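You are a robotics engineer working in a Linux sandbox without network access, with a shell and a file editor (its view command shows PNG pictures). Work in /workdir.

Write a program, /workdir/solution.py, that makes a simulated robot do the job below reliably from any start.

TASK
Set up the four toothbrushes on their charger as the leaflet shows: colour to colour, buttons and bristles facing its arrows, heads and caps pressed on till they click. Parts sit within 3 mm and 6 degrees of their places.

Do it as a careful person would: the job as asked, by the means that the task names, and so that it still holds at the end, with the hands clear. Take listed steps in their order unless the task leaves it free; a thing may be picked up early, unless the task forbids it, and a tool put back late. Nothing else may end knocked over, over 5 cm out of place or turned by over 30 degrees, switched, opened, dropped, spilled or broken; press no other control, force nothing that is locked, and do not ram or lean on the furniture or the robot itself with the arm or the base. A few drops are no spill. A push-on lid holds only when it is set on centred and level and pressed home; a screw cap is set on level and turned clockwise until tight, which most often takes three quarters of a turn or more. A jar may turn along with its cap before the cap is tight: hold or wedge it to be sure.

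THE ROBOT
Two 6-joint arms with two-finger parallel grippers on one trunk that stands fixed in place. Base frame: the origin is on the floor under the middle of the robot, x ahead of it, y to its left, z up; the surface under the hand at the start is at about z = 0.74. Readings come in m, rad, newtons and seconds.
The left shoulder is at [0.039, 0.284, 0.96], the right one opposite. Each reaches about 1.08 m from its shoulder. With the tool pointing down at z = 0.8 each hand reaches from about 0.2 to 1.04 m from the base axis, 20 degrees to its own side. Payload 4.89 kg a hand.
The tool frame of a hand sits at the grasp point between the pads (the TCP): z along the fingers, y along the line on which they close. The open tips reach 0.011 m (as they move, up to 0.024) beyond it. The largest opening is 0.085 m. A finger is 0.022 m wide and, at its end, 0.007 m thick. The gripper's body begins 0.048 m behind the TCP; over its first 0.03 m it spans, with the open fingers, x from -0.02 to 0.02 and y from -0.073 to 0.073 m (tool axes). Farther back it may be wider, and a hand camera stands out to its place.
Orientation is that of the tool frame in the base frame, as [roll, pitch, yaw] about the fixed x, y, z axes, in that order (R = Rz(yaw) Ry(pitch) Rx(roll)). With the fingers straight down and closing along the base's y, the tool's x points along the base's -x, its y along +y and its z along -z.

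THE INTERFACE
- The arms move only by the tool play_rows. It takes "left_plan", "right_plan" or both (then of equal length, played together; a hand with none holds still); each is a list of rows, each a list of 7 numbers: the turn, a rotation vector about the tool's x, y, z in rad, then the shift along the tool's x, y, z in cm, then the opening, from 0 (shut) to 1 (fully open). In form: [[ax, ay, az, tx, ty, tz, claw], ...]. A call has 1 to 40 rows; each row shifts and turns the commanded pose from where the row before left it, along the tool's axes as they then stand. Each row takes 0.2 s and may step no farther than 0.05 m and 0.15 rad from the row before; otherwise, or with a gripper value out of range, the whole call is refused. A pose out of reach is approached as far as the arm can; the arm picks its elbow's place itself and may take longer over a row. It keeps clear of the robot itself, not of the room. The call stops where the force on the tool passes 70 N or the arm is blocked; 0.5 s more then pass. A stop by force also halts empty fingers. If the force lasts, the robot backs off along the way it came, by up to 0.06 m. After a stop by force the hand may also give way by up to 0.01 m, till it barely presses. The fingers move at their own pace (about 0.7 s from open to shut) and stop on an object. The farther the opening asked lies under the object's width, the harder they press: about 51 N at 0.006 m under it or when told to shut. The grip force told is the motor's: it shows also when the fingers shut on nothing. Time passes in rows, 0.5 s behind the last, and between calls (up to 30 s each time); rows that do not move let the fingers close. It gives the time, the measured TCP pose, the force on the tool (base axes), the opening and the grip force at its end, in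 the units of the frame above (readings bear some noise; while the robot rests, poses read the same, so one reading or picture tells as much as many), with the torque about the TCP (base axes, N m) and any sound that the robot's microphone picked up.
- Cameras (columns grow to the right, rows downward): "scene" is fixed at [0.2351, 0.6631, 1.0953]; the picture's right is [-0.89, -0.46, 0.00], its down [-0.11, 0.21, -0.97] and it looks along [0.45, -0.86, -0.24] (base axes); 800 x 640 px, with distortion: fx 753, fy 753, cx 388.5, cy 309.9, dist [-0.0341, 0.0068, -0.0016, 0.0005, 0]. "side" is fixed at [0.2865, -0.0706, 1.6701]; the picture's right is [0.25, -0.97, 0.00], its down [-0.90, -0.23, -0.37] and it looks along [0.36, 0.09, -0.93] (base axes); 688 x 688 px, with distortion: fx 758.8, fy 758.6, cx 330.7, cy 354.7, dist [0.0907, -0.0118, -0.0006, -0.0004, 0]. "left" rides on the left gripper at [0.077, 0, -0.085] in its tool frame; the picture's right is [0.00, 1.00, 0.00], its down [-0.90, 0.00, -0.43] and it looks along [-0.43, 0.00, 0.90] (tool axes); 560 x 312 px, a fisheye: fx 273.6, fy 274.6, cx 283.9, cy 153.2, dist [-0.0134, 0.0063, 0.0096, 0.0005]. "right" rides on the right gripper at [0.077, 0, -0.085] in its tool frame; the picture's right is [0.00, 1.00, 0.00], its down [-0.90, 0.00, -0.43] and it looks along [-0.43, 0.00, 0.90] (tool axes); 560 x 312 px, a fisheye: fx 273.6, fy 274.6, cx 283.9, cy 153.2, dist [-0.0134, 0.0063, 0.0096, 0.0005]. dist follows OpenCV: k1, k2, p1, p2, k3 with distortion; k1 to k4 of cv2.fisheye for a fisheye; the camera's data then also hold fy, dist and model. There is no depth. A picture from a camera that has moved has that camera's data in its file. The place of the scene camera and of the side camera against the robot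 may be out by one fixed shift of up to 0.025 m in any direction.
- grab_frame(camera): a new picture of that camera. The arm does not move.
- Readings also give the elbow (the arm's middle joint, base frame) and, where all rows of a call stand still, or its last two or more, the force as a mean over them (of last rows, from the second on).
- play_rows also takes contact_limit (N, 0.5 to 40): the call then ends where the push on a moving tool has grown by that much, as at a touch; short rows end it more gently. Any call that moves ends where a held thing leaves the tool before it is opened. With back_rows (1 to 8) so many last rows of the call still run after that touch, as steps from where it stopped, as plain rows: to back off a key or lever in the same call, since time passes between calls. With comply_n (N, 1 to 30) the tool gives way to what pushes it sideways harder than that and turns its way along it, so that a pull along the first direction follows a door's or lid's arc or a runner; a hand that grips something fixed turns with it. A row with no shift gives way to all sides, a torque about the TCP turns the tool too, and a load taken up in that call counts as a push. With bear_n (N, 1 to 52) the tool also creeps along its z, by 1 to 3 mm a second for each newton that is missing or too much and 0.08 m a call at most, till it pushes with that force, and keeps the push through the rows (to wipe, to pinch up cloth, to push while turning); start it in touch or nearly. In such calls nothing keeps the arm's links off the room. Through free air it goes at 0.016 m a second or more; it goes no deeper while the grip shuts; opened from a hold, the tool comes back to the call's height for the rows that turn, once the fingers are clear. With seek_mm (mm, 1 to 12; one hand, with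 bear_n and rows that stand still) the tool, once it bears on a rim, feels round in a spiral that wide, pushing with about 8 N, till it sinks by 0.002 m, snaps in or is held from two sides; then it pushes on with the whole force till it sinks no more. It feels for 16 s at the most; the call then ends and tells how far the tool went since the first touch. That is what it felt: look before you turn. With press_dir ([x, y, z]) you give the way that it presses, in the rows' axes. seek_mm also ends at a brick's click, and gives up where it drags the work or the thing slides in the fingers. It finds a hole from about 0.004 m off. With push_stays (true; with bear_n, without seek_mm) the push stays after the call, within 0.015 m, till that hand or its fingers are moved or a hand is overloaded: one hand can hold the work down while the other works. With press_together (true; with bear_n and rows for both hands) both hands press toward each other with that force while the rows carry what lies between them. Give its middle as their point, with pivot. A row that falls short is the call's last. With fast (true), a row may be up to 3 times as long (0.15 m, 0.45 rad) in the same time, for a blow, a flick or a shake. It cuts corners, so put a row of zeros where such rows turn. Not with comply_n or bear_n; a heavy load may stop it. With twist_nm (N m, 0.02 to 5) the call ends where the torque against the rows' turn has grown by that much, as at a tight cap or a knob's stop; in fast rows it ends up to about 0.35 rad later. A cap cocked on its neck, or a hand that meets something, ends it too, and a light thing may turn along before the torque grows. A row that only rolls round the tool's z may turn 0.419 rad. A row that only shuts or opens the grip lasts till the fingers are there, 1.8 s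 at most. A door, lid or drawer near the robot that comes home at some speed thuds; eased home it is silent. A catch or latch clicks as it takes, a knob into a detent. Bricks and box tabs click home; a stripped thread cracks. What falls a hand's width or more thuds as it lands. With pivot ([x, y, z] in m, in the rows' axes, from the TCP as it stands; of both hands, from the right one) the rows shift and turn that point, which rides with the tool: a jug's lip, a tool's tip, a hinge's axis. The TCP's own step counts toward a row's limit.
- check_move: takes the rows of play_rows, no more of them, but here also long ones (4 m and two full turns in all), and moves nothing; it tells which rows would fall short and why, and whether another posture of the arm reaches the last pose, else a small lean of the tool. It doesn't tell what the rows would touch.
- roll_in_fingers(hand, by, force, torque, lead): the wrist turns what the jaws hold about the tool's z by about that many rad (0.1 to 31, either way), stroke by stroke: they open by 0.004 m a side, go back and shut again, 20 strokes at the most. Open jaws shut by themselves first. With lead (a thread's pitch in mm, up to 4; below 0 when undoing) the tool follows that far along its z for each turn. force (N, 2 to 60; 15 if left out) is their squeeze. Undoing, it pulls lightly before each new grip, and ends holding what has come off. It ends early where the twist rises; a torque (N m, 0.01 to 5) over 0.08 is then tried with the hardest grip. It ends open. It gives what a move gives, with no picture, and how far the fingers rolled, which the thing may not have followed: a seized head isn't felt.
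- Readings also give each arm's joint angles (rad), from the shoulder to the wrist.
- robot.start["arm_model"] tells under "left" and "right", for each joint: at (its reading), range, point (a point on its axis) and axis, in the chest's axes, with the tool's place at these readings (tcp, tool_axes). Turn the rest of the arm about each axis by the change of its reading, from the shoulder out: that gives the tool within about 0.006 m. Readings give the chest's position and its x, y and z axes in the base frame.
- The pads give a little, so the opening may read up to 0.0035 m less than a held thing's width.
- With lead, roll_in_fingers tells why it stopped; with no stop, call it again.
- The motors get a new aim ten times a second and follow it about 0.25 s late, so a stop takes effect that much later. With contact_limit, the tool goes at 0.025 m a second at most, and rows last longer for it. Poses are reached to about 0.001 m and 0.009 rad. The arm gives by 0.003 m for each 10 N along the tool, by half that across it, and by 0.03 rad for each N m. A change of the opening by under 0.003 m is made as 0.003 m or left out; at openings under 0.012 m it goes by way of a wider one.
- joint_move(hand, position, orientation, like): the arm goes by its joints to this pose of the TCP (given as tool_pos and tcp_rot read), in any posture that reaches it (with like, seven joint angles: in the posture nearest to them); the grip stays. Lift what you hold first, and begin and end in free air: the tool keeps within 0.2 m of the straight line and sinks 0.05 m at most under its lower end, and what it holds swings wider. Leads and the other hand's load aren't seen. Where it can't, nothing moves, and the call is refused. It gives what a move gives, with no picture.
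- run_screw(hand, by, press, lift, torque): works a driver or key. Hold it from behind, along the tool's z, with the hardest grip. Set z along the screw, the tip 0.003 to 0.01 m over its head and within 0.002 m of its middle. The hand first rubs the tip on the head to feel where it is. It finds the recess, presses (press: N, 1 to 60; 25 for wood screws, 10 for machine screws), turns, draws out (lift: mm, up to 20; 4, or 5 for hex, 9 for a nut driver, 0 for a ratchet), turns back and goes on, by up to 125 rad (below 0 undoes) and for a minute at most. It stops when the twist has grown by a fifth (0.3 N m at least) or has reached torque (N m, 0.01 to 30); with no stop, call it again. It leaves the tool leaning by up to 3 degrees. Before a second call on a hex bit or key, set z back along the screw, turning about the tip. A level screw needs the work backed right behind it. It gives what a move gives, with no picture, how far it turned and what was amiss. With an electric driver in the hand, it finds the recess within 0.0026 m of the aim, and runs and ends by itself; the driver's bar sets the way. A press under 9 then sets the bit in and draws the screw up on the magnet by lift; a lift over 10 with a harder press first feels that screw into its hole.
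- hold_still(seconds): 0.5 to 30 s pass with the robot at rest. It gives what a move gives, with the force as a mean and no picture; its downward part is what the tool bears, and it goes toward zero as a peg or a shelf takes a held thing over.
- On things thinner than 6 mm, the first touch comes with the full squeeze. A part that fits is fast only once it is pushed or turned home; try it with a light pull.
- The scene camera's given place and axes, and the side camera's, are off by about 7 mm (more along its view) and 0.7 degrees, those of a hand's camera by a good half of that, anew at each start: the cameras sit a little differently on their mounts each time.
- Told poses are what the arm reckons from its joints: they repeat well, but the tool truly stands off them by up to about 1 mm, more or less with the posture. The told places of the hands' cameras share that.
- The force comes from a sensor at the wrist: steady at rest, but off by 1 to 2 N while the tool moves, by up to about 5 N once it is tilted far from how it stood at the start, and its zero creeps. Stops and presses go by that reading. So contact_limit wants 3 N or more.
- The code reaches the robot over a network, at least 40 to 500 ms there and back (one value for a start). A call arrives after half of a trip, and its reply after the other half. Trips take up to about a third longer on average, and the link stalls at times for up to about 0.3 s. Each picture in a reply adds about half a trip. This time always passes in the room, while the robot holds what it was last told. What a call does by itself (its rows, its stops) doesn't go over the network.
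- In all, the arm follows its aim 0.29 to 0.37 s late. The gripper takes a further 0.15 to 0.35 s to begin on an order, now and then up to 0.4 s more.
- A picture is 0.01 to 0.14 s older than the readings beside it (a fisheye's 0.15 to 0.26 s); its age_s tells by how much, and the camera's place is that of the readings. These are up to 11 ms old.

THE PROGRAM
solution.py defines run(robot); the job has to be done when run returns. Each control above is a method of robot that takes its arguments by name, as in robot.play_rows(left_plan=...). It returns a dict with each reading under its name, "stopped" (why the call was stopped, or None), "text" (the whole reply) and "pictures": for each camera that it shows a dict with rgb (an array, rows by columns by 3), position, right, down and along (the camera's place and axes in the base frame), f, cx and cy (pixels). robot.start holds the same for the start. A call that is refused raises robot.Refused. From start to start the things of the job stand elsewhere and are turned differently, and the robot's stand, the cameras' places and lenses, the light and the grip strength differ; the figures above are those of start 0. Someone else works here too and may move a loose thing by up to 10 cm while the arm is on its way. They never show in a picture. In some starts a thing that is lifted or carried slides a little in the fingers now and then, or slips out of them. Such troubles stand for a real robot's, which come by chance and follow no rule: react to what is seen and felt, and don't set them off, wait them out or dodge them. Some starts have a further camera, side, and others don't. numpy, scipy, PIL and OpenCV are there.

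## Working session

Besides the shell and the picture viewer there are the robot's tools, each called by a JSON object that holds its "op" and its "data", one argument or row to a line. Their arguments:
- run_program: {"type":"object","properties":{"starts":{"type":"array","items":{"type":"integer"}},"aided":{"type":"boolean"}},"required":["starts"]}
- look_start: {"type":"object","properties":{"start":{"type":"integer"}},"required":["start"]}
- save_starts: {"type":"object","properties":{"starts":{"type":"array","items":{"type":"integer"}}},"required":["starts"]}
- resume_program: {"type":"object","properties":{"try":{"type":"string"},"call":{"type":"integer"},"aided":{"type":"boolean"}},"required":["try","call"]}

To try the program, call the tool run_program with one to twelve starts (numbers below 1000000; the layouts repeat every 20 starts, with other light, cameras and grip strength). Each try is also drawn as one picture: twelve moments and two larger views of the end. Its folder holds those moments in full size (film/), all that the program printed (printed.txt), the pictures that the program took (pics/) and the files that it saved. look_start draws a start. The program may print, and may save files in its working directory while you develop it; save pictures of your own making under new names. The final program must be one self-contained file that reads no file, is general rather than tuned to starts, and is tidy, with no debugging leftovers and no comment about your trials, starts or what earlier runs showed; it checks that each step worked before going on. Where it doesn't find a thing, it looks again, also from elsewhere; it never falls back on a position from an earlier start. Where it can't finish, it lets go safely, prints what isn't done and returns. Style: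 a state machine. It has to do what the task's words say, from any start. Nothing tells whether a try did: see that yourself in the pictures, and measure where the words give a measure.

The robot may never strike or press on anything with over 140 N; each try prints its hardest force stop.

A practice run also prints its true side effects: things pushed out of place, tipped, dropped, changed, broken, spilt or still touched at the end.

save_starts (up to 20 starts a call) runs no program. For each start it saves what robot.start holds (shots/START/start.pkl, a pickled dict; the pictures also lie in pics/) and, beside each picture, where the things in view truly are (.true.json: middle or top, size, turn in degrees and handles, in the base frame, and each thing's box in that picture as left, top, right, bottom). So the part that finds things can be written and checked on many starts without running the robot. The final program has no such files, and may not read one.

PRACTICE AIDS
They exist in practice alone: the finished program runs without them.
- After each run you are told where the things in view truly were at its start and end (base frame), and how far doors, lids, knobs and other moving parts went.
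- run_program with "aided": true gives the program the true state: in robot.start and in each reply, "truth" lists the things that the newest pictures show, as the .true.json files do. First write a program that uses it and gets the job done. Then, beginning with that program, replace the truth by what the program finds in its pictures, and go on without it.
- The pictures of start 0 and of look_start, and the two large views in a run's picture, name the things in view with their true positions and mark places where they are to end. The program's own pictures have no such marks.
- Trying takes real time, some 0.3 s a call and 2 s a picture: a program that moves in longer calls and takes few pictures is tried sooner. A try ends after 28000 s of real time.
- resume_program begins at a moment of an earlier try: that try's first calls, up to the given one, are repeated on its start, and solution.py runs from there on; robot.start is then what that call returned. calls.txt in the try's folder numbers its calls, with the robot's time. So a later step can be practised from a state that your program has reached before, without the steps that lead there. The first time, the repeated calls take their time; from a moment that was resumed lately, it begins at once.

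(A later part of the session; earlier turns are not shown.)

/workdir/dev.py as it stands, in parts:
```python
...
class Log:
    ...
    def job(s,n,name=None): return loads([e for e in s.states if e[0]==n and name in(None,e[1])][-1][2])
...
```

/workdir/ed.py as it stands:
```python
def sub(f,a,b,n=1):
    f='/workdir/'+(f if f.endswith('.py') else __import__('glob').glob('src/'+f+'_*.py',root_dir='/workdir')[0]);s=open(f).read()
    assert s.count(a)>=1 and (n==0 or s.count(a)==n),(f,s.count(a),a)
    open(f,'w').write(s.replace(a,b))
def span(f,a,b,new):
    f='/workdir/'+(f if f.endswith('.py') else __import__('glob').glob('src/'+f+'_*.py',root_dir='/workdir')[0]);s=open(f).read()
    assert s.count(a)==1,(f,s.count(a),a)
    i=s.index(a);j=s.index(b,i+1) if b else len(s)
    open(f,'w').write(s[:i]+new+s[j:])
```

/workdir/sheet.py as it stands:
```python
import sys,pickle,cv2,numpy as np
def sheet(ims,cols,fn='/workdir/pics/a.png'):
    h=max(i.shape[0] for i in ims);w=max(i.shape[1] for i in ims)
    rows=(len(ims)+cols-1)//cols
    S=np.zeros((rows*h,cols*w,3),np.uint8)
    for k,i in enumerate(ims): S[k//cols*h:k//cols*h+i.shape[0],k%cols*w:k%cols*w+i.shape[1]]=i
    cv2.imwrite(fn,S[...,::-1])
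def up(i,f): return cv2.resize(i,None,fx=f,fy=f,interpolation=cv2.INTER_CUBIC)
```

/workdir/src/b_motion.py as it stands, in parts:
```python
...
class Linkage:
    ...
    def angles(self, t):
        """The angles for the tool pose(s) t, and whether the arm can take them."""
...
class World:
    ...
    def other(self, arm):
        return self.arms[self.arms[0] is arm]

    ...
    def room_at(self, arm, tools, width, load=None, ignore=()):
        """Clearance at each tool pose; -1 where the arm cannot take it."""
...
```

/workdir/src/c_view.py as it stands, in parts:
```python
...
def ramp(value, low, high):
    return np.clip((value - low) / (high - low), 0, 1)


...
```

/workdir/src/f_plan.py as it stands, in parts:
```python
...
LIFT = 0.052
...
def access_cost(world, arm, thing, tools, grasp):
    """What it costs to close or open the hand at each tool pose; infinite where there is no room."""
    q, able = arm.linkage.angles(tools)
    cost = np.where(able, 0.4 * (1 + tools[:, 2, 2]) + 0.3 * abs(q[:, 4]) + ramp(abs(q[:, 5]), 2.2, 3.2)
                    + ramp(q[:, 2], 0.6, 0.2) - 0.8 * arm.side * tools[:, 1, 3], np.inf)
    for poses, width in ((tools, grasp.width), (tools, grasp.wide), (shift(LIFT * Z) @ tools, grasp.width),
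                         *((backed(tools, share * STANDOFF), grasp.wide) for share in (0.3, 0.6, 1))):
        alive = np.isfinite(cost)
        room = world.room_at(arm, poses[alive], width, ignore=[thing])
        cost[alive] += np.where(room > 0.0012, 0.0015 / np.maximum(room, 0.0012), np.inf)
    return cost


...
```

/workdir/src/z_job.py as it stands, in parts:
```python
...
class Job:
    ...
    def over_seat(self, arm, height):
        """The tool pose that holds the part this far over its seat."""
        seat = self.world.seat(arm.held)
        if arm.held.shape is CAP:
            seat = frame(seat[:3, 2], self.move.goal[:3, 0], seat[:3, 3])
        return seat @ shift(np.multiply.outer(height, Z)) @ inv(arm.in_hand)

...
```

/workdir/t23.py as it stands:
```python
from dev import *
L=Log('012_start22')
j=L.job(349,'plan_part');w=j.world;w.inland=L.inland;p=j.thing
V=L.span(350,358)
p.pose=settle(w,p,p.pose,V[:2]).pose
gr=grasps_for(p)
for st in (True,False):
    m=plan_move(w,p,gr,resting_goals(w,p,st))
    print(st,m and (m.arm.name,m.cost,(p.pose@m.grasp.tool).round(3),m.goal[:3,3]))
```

```bash
cd /workdir && cat src/b_motion.py
```

```text
# ------------------------------------------------------------------ the arms

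OUT_OF_REACH = "out of reach"
WORKSPACE = np.array([[0.24, -0.45, 0.78], [0.95, 0.45, 1.28]])
FULL_OPEN = 0.085
SAG = 0.018  # Room kept under a carried thing, in case it slides down in the fingers.


def fingertip(width):
    """How far the fingertips reach beyond the TCP at this opening."""
    return 0.0245 - 0.057 + np.sqrt(0.057 ** 2 - (width / 2 - 0.0057) ** 2)


def hand_boxes(width):
    """The hand as boxes (low and high corner, tool frame), and the room each wants."""
    inner, tip = width / 2, fingertip(width)
    finger = [([-0.011, inner, tip - 0.038], [0.011, inner + 0.007, tip], 0),
              ([-0.008, inner, tip - 0.038], [0.008, inner + 0.014, tip - 0.006], 0),
              ([-0.02, inner, -0.048], [0.02, min(inner + 0.038, 0.075), tip - 0.034], 0.002)]
    mirrored = [([a[0], -b[1], a[2]], [b[0], -a[1], b[2]], room) for a, b, room in finger]
    body = [([-0.02, -0.073, -0.09], [0.02, 0.073, -0.046], 0.003),
            ([-0.04, -0.04, -0.16], [0.04, 0.04, -0.085], 0.004),
            ([0.03, -0.014, -0.12], [0.1, 0.014, -0.072], 0.006),
            ([-0.062, -0.025, -0.118], [-0.03, 0.025, -0.072], 0.006)]
    return tuple(np.array(column) for column in zip(*finger, *mirrored, *body))


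def hand_points(width):
    """Balls (x, y, z, radius) on the corners, edges and faces of the hand's boxes."""
    low, high, room = hand_boxes(width)
    share = lattice(*[[0, 0.5, 1]] * 3)
    points = low[:, None] + share * (high - low)[:, None]
    return np.c_[points.reshape(-1, 3), np.repeat(room, len(share))]


HAND_BALLS = np.array([[0, 0.035, 0, 0.032], [0, -0.035, 0, 0.032], [0, 0, 0, 0.03],
                       [0, 0.042, -0.03, 0.038], [0, -0.042, -0.03, 0.038],
                       [0, 0.042, -0.07, 0.038], [0, -0.042, -0.07, 0.038],
                       [0, 0, -0.11, 0.05], [0.082, 0, -0.09, 0.024], [-0.045, 0, -0.095, 0.035]])


def placed(t, balls):
    """Balls (x, y, z, radius) carried by the pose(s) t."""
    centres = carry(t, balls[:, :3])
    return np.concatenate([centres, np.broadcast_to(balls[:, 3:], centres.shape[:-1] + (1,))], -1)


def downward(place, turn=0.0, lean=0.0):
    """A tool pose with the fingers down; unturned, its camera is on the robot's side."""
    return pose(rot(turn * Z) @ rot(-lean * Y) @ np.diag([-1.0, 1, -1]), place)


class Linkage:
    """Closed-form kinematics of one arm in its elbow-up posture.

    The six angles are: heading of the arm's plane, lean of the upper arm, bend
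    of the elbow, and the tool's pitch in that plane, swing out of it, and roll.
    """

    def __init__(self, model, chest):
        point = np.array(model["point"]) + chest
        across = np.array(model["axis"][1])
        self.base = point[0]
        self.side = np.sign(self.base[1])
        self.upper = norm(np.cross(point[3] - point[0], across))
        self.fore = norm(np.cross(point[4] - point[3], across))
        self.offset = (point[6] - point[0]) @ across
        self.wrist = abs((point[6] - point[5]) @ model["axis"][5])
        self.hand = abs((model["tcp"] + chest - point[5]) @ model["axis"][6])

    def angles(self, t):
        """The angles for the tool pose(s) t, and whether the arm can take them."""
        z = t[..., :3, 2]
        centre = t[..., :3, 3] - self.hand * z - self.base
        reach = np.maximum(norm(centre[..., :2]), 0.15)
        plane = np.arctan2(centre[..., 1], centre[..., 0]) - np.arcsin(self.offset / reach)
        out, across = heading(plane), heading(plane + np.pi / 2)
        link = unit(np.cross(z, across))
        end = centre - self.wrist * link
        span = np.hypot(dot(end, out), end[..., 2])
        bend = np.arccos(np.clip((span ** 2 - self.upper ** 2 - self.fore ** 2)
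                                 / (2 * self.upper * self.fore), -1, 1))
        lean = (np.arctan2(dot(end, out), end[..., 2])
                - np.arctan2(self.fore * np.sin(bend), self.upper + self.fore * np.cos(bend)))
        pitch = np.arctan2(-link[..., 2], dot(link, out))
        swing = np.arcsin(np.clip(dot(z, across), -1, 1))
        roll = angle_about(z, -link, t[..., :3, 0])
        fold = lean + bend - pitch
        able = ((bend > 0.3) & (bend < 2.55) & (lean > -0.8) & (reach > 0.21) & (abs(plane) < 1.5)
                & (abs(swing) < 1.1) & (abs(roll) < 2.95) & (fold > 0.5) & (fold < 3.9))
        return np.stack([plane, lean, bend, pitch, swing, roll], -1), able

    def chain(self, q):
        """Elbow, end of the forearm, the plane's normal, the wrist link and the tool pose."""
        plane, lean, bend, pitch, swing, roll = (q[..., i, None] for i in range(6))
        out, across = heading(plane[..., 0]), heading(plane[..., 0] + np.pi / 2)
        elbow = self.base + self.upper * (np.sin(lean) * out + np.cos(lean) * Z)
        end = elbow + self.fore * (np.sin(lean + bend) * out + np.cos(lean + bend) * Z)
        link = np.cos(pitch) * out - np.sin(pitch) * Z
        z = np.sin(swing) * across + np.cos(swing) * np.cross(across, link)
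        x = -np.cos(roll) * link - np.sin(roll) * np.cross(z, link)
        origin = end + self.offset * across + self.wrist * link + self.hand * z
        return elbow, end, across, link, frame(z, x, origin)

    def tool(self, q):
        return self.chain(q)[-1]

    def balls(self, q):
        """The arm's links, without the hand, as balls."""
        elbow, end, across, link, tool = self.chain(q)
        inward = self.offset * across
        centre = along(tool, -self.hand)
        links = [(self.base + inward, elbow + inward, 0.062, 7),
                 (elbow + 1.1 * inward, elbow, 0.07, 3),
                 (elbow, end, 0.048, 9),
                 (end, end + inward, 0.052, 3),
                 (end + inward - 0.02 * link, centre, 0.05, 3),
                 (along(tool, -self.hand - 0.02), along(tool, -0.16), 0.048, 3)]
        centres = [a + s * (b - a) for a, b, _, n in links for s in np.linspace(0, 1, n)]
        radii = [r for _, _, r, n in links for _ in range(n)]
        centres = np.stack(centres, -2)
        return np.concatenate([centres, np.broadcast_to(radii, centres.shape[:-1])[..., None]], -1)


class Arm:
    """One arm with its gripper and camera. `aim` mirrors the robot's commanded pose."""

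    def __init__(self, robot, name, sounds):
        self.robot, self.name, self.sounds = robot, name, sounds
        self.linkage = Linkage(robot.start["arm_model"][name], np.array(robot.start["chest position"]))
        self.side = self.linkage.side
        self.rest = downward([0.33, 0.3 * self.side, 1.1])
        self.mount_error = np.eye(4)
        self.calibrated = False
        self.palette = None
        self.held = self.in_hand = self.held_width = None
        self.claims = []  # Poses that the other arm has to leave free.
        self.read(robot.start)
        self.aim = self.tool
        self.opening = min(self.width, FULL_OPEN)

    def read(self, reply):
        rotation = Rotation.from_euler("xyz", reply[self.name + "_tcp_rot"]).as_matrix()
        self.tool = pose(rotation, reply[self.name + "_tool_pos"])
        self.width = reply[self.name + "_gripper_width"]
        self.force = np.array(reply[self.name + "_ft_force"])
        self.listen(reply)
        if self.held:
            self.held.pose = self.tool @ self.in_hand

    def listen(self, reply):
        self.sounds.append(str(reply.get("heard")))

    def hold(self, thing, place):
        thing.pose, self.held, self.in_hand, self.held_width = place, thing, inv(self.tool) @ place, self.width

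    def links(self):
        return self.linkage.balls(self.linkage.angles(self.aim)[0])

    def space(self):
        """Balls round the arm and its hand, where they are and where they claim to go."""
        tools = np.array([self.aim, *self.claims])
        return np.vstack([*self.linkage.balls(self.linkage.angles(tools)[0]), *placed(tools, HAND_BALLS)])

    def play(self, poses, **options):
        """Go through the poses, one a row. Returns why the robot stopped, if it did."""
        for first in range(0, len(poses), 40):
            chunk = np.array([self.aim, *poses[first:first + 40]])
            steps = inv(chunk[:-1]) @ chunk[1:]
            rows = np.c_[rotvec(steps[:, :3, :3]), 100 * steps[:, :3, 3],
                         np.full(len(steps), self.opening / FULL_OPEN)]
            try:
                reply = self.robot.play_rows(**{self.name + "_plan": rows.round(7).tolist()}, **options)
            except self.robot.Refused as refusal:
                raise Setback(f"a move was refused: {refusal}") from refusal
            self.read(reply)
            stopped = reply["stopped"] or (OUT_OF_REACH if OUT_OF_REACH in reply["text"] else None)
            self.aim = self.tool if stopped else chunk[-1]
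            if stopped:
                return stopped
        return None

    def follow(self, legs, step=0.045):
        """Move through free air along finely sampled legs, easing in and out of each."""
        poses = []
        for leg in legs:
            distance, angle = gap(leg[:-1], leg[1:])
            effort = np.r_[0, np.cumsum(np.maximum(distance / step, angle / 0.135) + 1e-9)]
            speeds = np.r_[0.3, 0.7, np.ones(max(int(np.ceil(effort[-1] - 1.8)), 0)), 0.6, 0.2]
            if effort[-1] < 0.5:
                speeds = np.ones(2)
            marks = np.interp(np.cumsum(speeds) / speeds.sum() * effort[-1], effort, np.arange(len(leg)))
            for mark in marks:
                i = min(int(mark), len(leg) - 2)
                poses.append(between(leg[i], leg[i + 1], mark - i))
        stopped = self.play(poses + poses[-1:])
        if stopped and (stopped != OUT_OF_REACH or gap(self.tool, poses[-1])[0] > 0.01):
            raise Setback(f"the {self.name} arm stopped on its way: {stopped}")
        if self.held and self.width < 0.5 * self.held_width:
            raise Setback(f"the {self.held.name} has slipped")
        self.aim = between(self.aim, self.tool, 1.0 if gap(self.aim, self.tool)[0] > 0.003 else 0.25)

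    def glide(self, goal, step=0.045):
        self.follow([between(self.aim, goal, np.linspace(0, 1, 5))], step)

    def feel(self, goal, limit, step=0.003):
        """Move straight toward the goal; True if a push of `limit` newtons ended the move."""
        distance, angle = gap(self.aim, goal)
        count = int(np.ceil(max(distance / step, angle / 0.05, 1)))
        stopped = self.play(between(self.aim, goal, np.arange(1, count + 1) / count), contact_limit=limit)
        if stopped and "force" not in stopped:
            raise Setback(f"the {self.name} arm stopped on its way: {stopped}")
        return bool(stopped)

    def grip(self, opening):
        if abs(opening - self.opening) > 1e-4:
            self.opening = opening
            self.play([self.aim] * 2)


# ------------------------------------------------------- clearances and ways

class World:
    """Where everything is believed to be, and how to move among it."""

    def __init__(self, arms):
        self.arms = arms
        self.table = 0.74
        self.clutter = HANDLE.length + BOARD[1, 2]  # Kept clear of until the parts are found.
        self.inland = None  # A map of the distance from the table's edge.
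        self.board = None
        self.leaflet = None
        self.walls = (-0.53, 0.53)
        self.pegs = {}  # Where each head first stood.
        self.charger = Charger()
        self.parts = {(shape, colour): Part(shape, colour)
                      for shape in (HANDLE, HEAD, CAP) for colour in COLOURS}
        self.random = np.random.default_rng(0)

    def other(self, arm):
        return self.arms[self.arms[0] is arm]

    def nearer(self, thing):
        return max(self.arms, key=lambda arm: arm.side * thing.pose[1, 3])

    def mate(self, part):
        """What the part is set on."""
        return self.charger if part.shape is HANDLE else self.parts[HANDLE if part.shape is HEAD else HEAD, part.colour]

    def seat(self, part):
        """Where the part belongs, facing the charger's arrows."""
        socket = self.charger.socket(part.colour)
        below = socket if part.shape is HANDLE else self.mate(part).pose
        return frame(below[:3, 2], socket[:3, 0], along(below, SEAT_HEIGHT[part.shape]))

    def off_seat(self, part):
        """How far the part is beside and above its seat, how far it leans from it, and how far it is turned."""
        off = inv(self.seat(part)) @ part.pose
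        return norm(off[:2, 3]), off[2, 3], angle_between(off[:3, 2], Z), abs(bearing(off[:3, 0]))

    def off_board(self, points):
        """How far points (n, 3) lie beside the board; negative over it."""
        if self.board is None:
            return np.ones(len(points))
        return box_distance(local(self.board, points)[..., :2], *BOARD[:, :2])

    def ground(self, point):
        return self.table + BOARD[1, 2] * (self.off_board(point[None])[0] < 0)

    def obstacles(self, ignore=()):
        things = [self.charger, *self.parts.values()]
        balls = [placed(t.pose, t.balls) for t in things if t.pose is not None and t not in ignore]
        pegs = [np.r_[peg + height * Z, 0.002] for peg in self.pegs.values() for height in (0.004, PEG_HEIGHT - 0.002)]
        return np.vstack(balls + pegs + [np.empty((0, 4))])

    def lookalikes(self, thing):
        """Balls round whatever else has the colour of this part."""
        if thing is self.charger:
            return np.empty((0, 4))
        balls = [placed(part.pose, part.balls[(part.balls[:, 2] < part.shape.coloured) & (part.balls[:, 3] > 0)])
                 for part in self.parts.values()
                 if part.colour == thing.colour and part is not thing and part.pose is not None]
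        cup = np.vstack([circle(radius, height, 10) for radius in (0.005, 0.015) for height in (0.005, 0.018)])
        balls.append(placed(self.charger.socket(thing.colour), np.c_[cup, np.full(len(cup), 0.006)]))
        return np.vstack(balls) + [0, 0, 0, 0.0015]

    def off_leaflet(self, points):
        """How far points lie in front of the leaflet, or beside or above it."""
        x, y, z = np.moveaxis(local(self.leaflet, points), -1, 0)
        face = z * np.sin(LEAFLET_LEAN) - x * np.cos(LEAFLET_LEAN)
        return np.maximum(face, np.maximum(abs(y) - LEAFLET_WIDTH / 2, z - LEAFLET_HEIGHT) - 0.01)

    def room_distance(self, points):
        """Distance of points from the table, board, leaflet, walls and the robot's trunk."""
        x, y, z = np.moveaxis(points, -1, 0)
        terms = [z - self.table - self.clutter, y - self.walls[0], self.walls[1] - y, np.maximum(x - 0.17, z - 1.03)]
        if self.board is not None:
            terms.append(box_distance(local(self.board, points), *BOARD))
        if self.leaflet is not None:
            terms += [self.off_leaflet(points), 0.17 - local(self.leaflet, points)[..., 0]]
        return np.min(terms, axis=0)

    def clearance(self, arm, q, width, load=None, ignore=()):
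        """The least room round the arm at each row of angles; the load is balls in the tool frame."""
        tool, links = arm.linkage.tool(q), arm.linkage.balls(q)
        beside = np.empty((0, 4)) if self.other(arm) in ignore else self.other(arm).space() + [0, 0, 0, 0.015]
        balls = np.vstack([self.obstacles((arm.held, *ignore)), beside])
        low, high, room = hand_boxes(width)
        centres = local(tool, balls[:, :3])
        rows, near = np.nonzero(norm(centres + 0.07 * Z) - balls[:, 3] < 0.16)
        least = np.full(len(q), 0.04)
        np.minimum.at(least, rows,
                      (box_distance(centres[rows, near, None], low, high) - room).min(-1) - balls[near, 3])
        outer = [placed(tool, hand_points(width)), links[:, -12:]]
        pairs = [(links, beside), (links[:, -12:], balls[balls[:, 3] > 0])]
        if load is not None:
            outer.append(np.concatenate([placed(tool, load), placed(shift(-SAG * Z) @ tool, load)], 1))
            pairs.append((outer[-1], balls))
        for own, others in pairs:
            a, b = own[..., :3], others[:, :3]
            squares = dot(a, a)[..., None] + dot(b, b) - 2 * a @ b.T
            apart = np.sqrt(np.maximum(squares, 0)) - own[..., 3:] - others[:, 3]
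            least = np.minimum(least, apart.min((1, 2), initial=1))
        outer = np.concatenate(outer, 1)
        return np.minimum(least, (self.room_distance(outer[..., :3]) - outer[..., 3]).min(1))

    def room_at(self, arm, tools, width, load=None, ignore=()):
        """Clearance at each tool pose; -1 where the arm cannot take it."""
        q, able = arm.linkage.angles(tools)
        room = np.full(len(tools), -1.0)
        index = np.flatnonzero(able)
        for first in range(0, len(index), 100):
            some = index[first:first + 100]
            room[some] = self.clearance(arm, q[some], width, load, ignore)
        return room

    def way(self, arm, goal, room=-0.002):
        """Legs of tool poses that lead clear of everything to a goal with this much room, or None."""
        load = placed(arm.in_hand, arm.held.balls) if arm.held else None
        ends = np.array([arm.aim, goal])
        (start, finish), able = arm.linkage.angles(ends)
        tight = self.clearance(arm, np.array([start, finish]), arm.width, load)
        if not able[1] or tight[1] < room:
            return None

        def leg(a, b):
            count = 3 + int(np.max(abs(b - a) * [80, 80, 60, 40, 40, 15]))
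            q = a + np.linspace(0, 1, count)[:, None] * (b - a)
            tools = arm.linkage.tool(q)
            away = norm(tools[:, None, :3, 3] - ends[:, :3, 3])
            wanted = np.minimum((tight - 0.002 + 0.04 * away).min(1), 0.015)
            for rows in (slice(count // 8, None, 5), slice(None)):
                if np.any(self.clearance(arm, q[rows], arm.width, load) < wanted[rows]):
                    return None
            return tools

        def raised(tool, height, aside=0.0):
            tool = shift(max(height - tool[2, 3], 0) * Z + aside) @ tool
            inward = unit((arm.linkage.base - tool[:3, 3]) * [1, 1, 0])
            q, able = arm.linkage.angles(shift(np.outer(np.arange(0, 0.3, 0.02), inward)) @ tool)
            return q[np.argmax(able)] if able.any() else None

        def detours():
            yield []
            lowest = ends[:, 2, 3].min()
            for height in lowest + np.array([0.03, 0.07, 0.12, 0.17, 0.23, 0.3]):
                first, last = raised(arm.aim, height), raised(goal, height)
                unturned = raised(pose(arm.aim[:3, :3], goal[:3, 3]), height)
                yield from ([last], [first], [first, last], [first, unturned, last])
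            trees = [[start]], [[finish]]  # Last resort: random branches from both ends, until they join.
            for own in 150 * trees:
                branch = own[self.random.integers(len(own))]
                step = self.random.normal(0, [0.2, 0.12, 0.15, 0.3, 0.3, 0.5]) * self.random.uniform(0.2, 1.3)
                tool = arm.linkage.tool(branch[-1] + step)
                q, able = arm.linkage.angles(tool)
                if able and box_distance(tool[:3, 3], *WORKSPACE) < 0 and leg(branch[-1], q) is not None:
                    own.append(branch + [q])
                    first, last = (min(tree, key=lambda branch: norm(branch[-1] - q)) for tree in trees)
                    if leg(first[-1], last[-1]) is not None:
                        yield first[1:] + last[:0:-1]

        for stops in detours():
            if any(q is None for q in stops):
                continue
            stops = [start, *(q for q in stops if min(norm(q - start), norm(q - finish)) > 1e-3), finish]
            legs = list(itertools.takewhile(lambda tools: tools is not None, map(leg, stops, stops[1:])))
            if len(legs) == len(stops) - 1:
                return legs
        return None

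    def travel(self, arm, goal):
        """Take the arm to the goal, sending the other one home if it is in the way."""
        if max(gap(arm.aim, goal)) < 0.004:
            return
        legs = self.way(arm, goal)
        if legs is None and goal is not arm.rest and not self.other(arm).held:
            self.make_room_for(arm)
            legs = self.way(arm, goal)
        if legs is None:
            raise Setback(f"no clear way for the {arm.name} arm")
        arm.follow(legs, 0.035 if arm.held else 0.045)

    def make_room_for(self, arm):
        self.travel(self.other(arm), self.other(arm).rest)
```

```bash
cd /workdir && cat > t24.py <<'E'
from dev import *
for r,n in (('012_start22',621),('012_start24',421)):
    L=Log(r);j=L.job(n,'recover');w=j.world;arm=j.move.arm
    path=j.over_seat(arm,np.linspace(0,LIFT,5))
    q,able=arm.linkage.angles(path);print(q.round(2),able,(q[:,1]+q[:,2]-q[:,3]).round(2),w.room_at(arm,path,arm.width,ignore=[w.other(arm)]))
E
./py t24.py
```

```text
[[0.1  0.88 1.11 1.39 0.61 0.1 ]
 [0.1  0.86 1.1  1.39 0.61 0.1 ]
 [0.1  0.85 1.08 1.39 0.61 0.1 ]
 [0.1  0.84 1.07 1.39 0.61 0.1 ]
 [0.1  0.83 1.06 1.39 0.61 0.1 ]] [ True  True  True  True False] [0.59 0.57 0.54 0.52 0.49] [ 0.00510221  0.00511972  0.00696256  0.01835736 -1.        ]
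[[ 0.17  0.82  1.36  1.62  0.44 -0.02]
 [ 0.17  0.8   1.36  1.62  0.44 -0.02]
 [ 0.17  0.78  1.35  1.62  0.44 -0.02]
 [ 0.17  0.77  1.34  1.62  0.44 -0.02]
 [ 0.17  0.75  1.33  1.62  0.44 -0.02]] [ True  True  True False False] [0.56 0.54 0.51 0.49 0.46] [ 0.00510881  0.00510859  0.00715391 -1.         -1.        ]
```

```bash
cd /workdir && python - <<'E'
from ed import *
sub('f','''    cost = np.where(able, 0.4 * (1 + tools[:, 2, 2]) + 0.3 * abs(q[:, 4]) + ramp(abs(q[:, 5]), 2.2, 3.2)
                    + ramp(q[:, 2], 0.6, 0.2) - 0.8 * arm.side * tools[:, 1, 3], np.inf)
''','''    _, lean, bend, pitch, swing, roll = q.T
    strain = (0.3 * abs(swing) + ramp(abs(swing), 0.95, 1.1) + ramp(abs(roll), 2.2, 3.2) + ramp(bend, 0.6, 0.2)
              + 1.5 * ramp(lean + bend - pitch, 0.8, 0.5))
    cost = np.where(able, strain + 0.4 * (1 + tools[:, 2, 2]) - 0.8 * arm.side * tools[:, 1, 3], np.inf)
''')
E
./build.sh; ./py t23.py | head -3; cat hook.py build.sh
```

```text
True None
False ('left', 4.404531770682189, array([[ 0.974, -0.008, -0.225,  0.61 ],
       [-0.007, -1.   ,  0.002, -0.085],


# ---- development hook
import builtins, pickle, time, sys, traceback, base64, zlib
np.set_printoptions(suppress=True, linewidth=200, legacy='1.25')
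RESUME = None
class Spy:
    def __init__(s, robot):
        s.r, s.start, s.Refused, s.n, s.t, s.truth = robot, robot.start, robot.Refused, 0, 0, {}
        s.f = open('trace.txt', 'w'); s.views = []; s.states = []
    def log(s, *a): builtins.print('[%d %.0fs]' % (s.n, s.t), *a, file=s.f, flush=True)
    def after(s, r):
        s.n += 1; s.t = r.get('time_s', s.t)
        for t in r.get('truth') or []: s.truth[t['name']] = t
        return r
    def play_rows(s, **k):
        r = s.after(s.r.play_rows(**k)); h = 'left' if 'left_plan' in k else 'right'
        odd = [x for x in r if ' ' in x and 'joint' not in x and 'chest' not in x and 'mean' not in x and 'stopped' not in x]
        if r['stopped'] or r.get('heard') or odd or s.state in ('press', 'tamp', 'slide_on') or np.abs(r[h + '_ft_force']).max() > 10:
            s.log('     ', h, 'z', r[h + '_tool_pos'][2], 'F', np.round(r[h + '_ft_force'], 0), 'w', r[h + '_gripper_width'], (r['stopped'] or '')[:40], r.get('heard') or '', odd or '')
        return r
    def grab_frame(s, **k): return s.after(s.r.grab_frame(**k))
    def __getstate__(s): return {}
def tname(n): return 'family charger' if n == 'charger' else n.replace(' handle', ' toothbrush handle').replace(' head', ' brush head').replace(' cap', ' brush cap')
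def describe(spy, th):
    if th is None or th.pose is None: return th and th.name + ' None'
    c = carry(th.pose, np.array([[.006, 0, .019]]))[0] if th.name == 'charger' else along(th.pose, th.shape.length / 2)
    out = '%s %s tilt %.1f yaw %.1f' % (th.name, c.round(4), angle_between(th.pose[:3, 2], Z) / DEG, wrap(bearing(th.pose[:3, 0]) + np.pi / 2) / DEG)
    t = spy.truth.get(tname(th.name))
    return out + (' | err %s T %s %s' % (((c - t['centre']) * 1e3).round(1), t['tilt'], t['yaw']) if t else '')
View.__getstate__ = lambda v: dict(v.__dict__, layers={})
def run(robot):
    global look, fit, print, MOST_SETBACKS
    MOST_SETBACKS = 14
    spy = Spy(robot); job = Job(spy); first = 'survey'; spy.state = ''
    print = lambda *a: spy.log('   NOTE', *a)
    if RESUME:
        first, blob = pickle.loads(zlib.decompress(base64.b64decode(RESUME))); job = loads(blob)
        for a in job.world.arms: a.robot = spy
    look0, fit0 = look, fit
    def look(world, arm):
        v = look0(world, arm)
        spy.views.append(dict(n=spy.n, state=spy.state, thing=job.thing and job.thing.name, blob=dumps((v, world), True), truth=dict(spy.truth)))
        return v
    def fit(guesses, views, *a, **k):
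        fit0(guesses, views, *a, **k); who = sys._getframe(1).f_code.co_name
        if who not in ('settle', 'agreement', 'check_neighbours', 'find_front') and not (who == 'check_seated' and spy.state != 'inspect') and not (who == 'measure_held' and len(guesses) == 1 and spy.state != 'set_down'):
            for g in guesses:
                keep = g.thing.pose; g.thing.pose = g.pose; d = gap(g.pose, g.start)
                spy.log('   fit', who, g.matches.round(2) if len(views) < 6 else round(g.match, 2), 'moved %.1f %.1f' % (d[0] * 1e3, d[1] / DEG), describe(spy, g.thing)); g.thing.pose = keep
    def wrapped(name):
        f = getattr(Job, name)
        def g(self):
            spy.state = name; spy.states.append((spy.n, name, dumps(self)))
            spy.log(name, 'cpu %.0f' % time.process_time(), describe(spy, self.thing) if name in ('pick', 'plan_part', 'choose') else '')
            if name == 'pick':
                m = self.move; t = self.thing.pose @ m.grasp.tool; u = m.goal @ m.grasp.tool
                spy.log('   plan', m.arm.name, 'seat' if self.to_seat else 'stage', 'cost %.2f' % m.cost, 'w', m.grasp.width, 'at', (m.grasp.tool[:3, 3] * 1e3).round(0), 'pick z', t[:3, 2].round(2), 'x', t[:3, 0].round(2), 'place z', u[:3, 2].round(2), 'x', u[:3, 0].round(2), u[:3, 3].round(3))
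            try: return f(self)
            except Setback as e: spy.log('SETBACK', e); raise
            finally:
                if name == 'identify':
                    for p in self.world.parts.values():
                        t = spy.truth.get(tname(p.name))
                        if p.pose is None or (t and norm(along(p.pose, p.shape.length / 2) - t['centre']) > .003): spy.log('      MISFOUND', describe(spy, p))
        g.__name__ = name; setattr(Job, name, g)
    for name, f in list(vars(Job).items()):
        if callable(f) and f.__code__.co_argcount == 1 and name not in ('run', 'park', 'follow_charger', 'clicked'): wrapped(name)
    if RESUME:
        def once():
            del job.survey; return getattr(job, first)
        job.survey = once
    try: job.run()
    except Exception: spy.log(traceback.format_exc()); raise
    finally:
        spy.log('END setbacks', job.setbacks); builtins.print('setbacks', job.setbacks, 'open', [p.name for p in job.world.parts.values() if not p.seated]); pickle.dump((spy.views, spy.states, job.world.inland), open('log.pkl', 'wb'))
def dumps(o, view=False):
    import io
    class P(pickle.Pickler):
        def persistent_id(s, x):
            if isinstance(x, Shape): return x.name.upper()
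            if isinstance(x, type) and globals().get(x.__name__) is x and x is not Rotation: return x.__name__
            if isinstance(x, Spy) or (isinstance(x, View) and not view): return 'None'
            if isinstance(x, np.ndarray) and x.shape == (len(MAP_X), len(MAP_Y)): return 'None' if view else zlib.compress((x > 0).tobytes())
    b = io.BytesIO(); P(b).dump(o); return b.getvalue()
def loads(b):
    import io
    class U(pickle.Unpickler):
        def persistent_load(s, i):
            if isinstance(i, bytes): return ndimage.distance_transform_edt(np.frombuffer(zlib.decompress(i), bool).reshape(len(MAP_X), -1)) * CELL
            return globals().get(i)
    return U(io.BytesIO(b)).load()
#!/bin/sh
cd /workdir; cat src/[a-z]_*.py > solution.py; [ "$1" = final ] || cat hook.py >> solution.py; python -m py_compile solution.py
```

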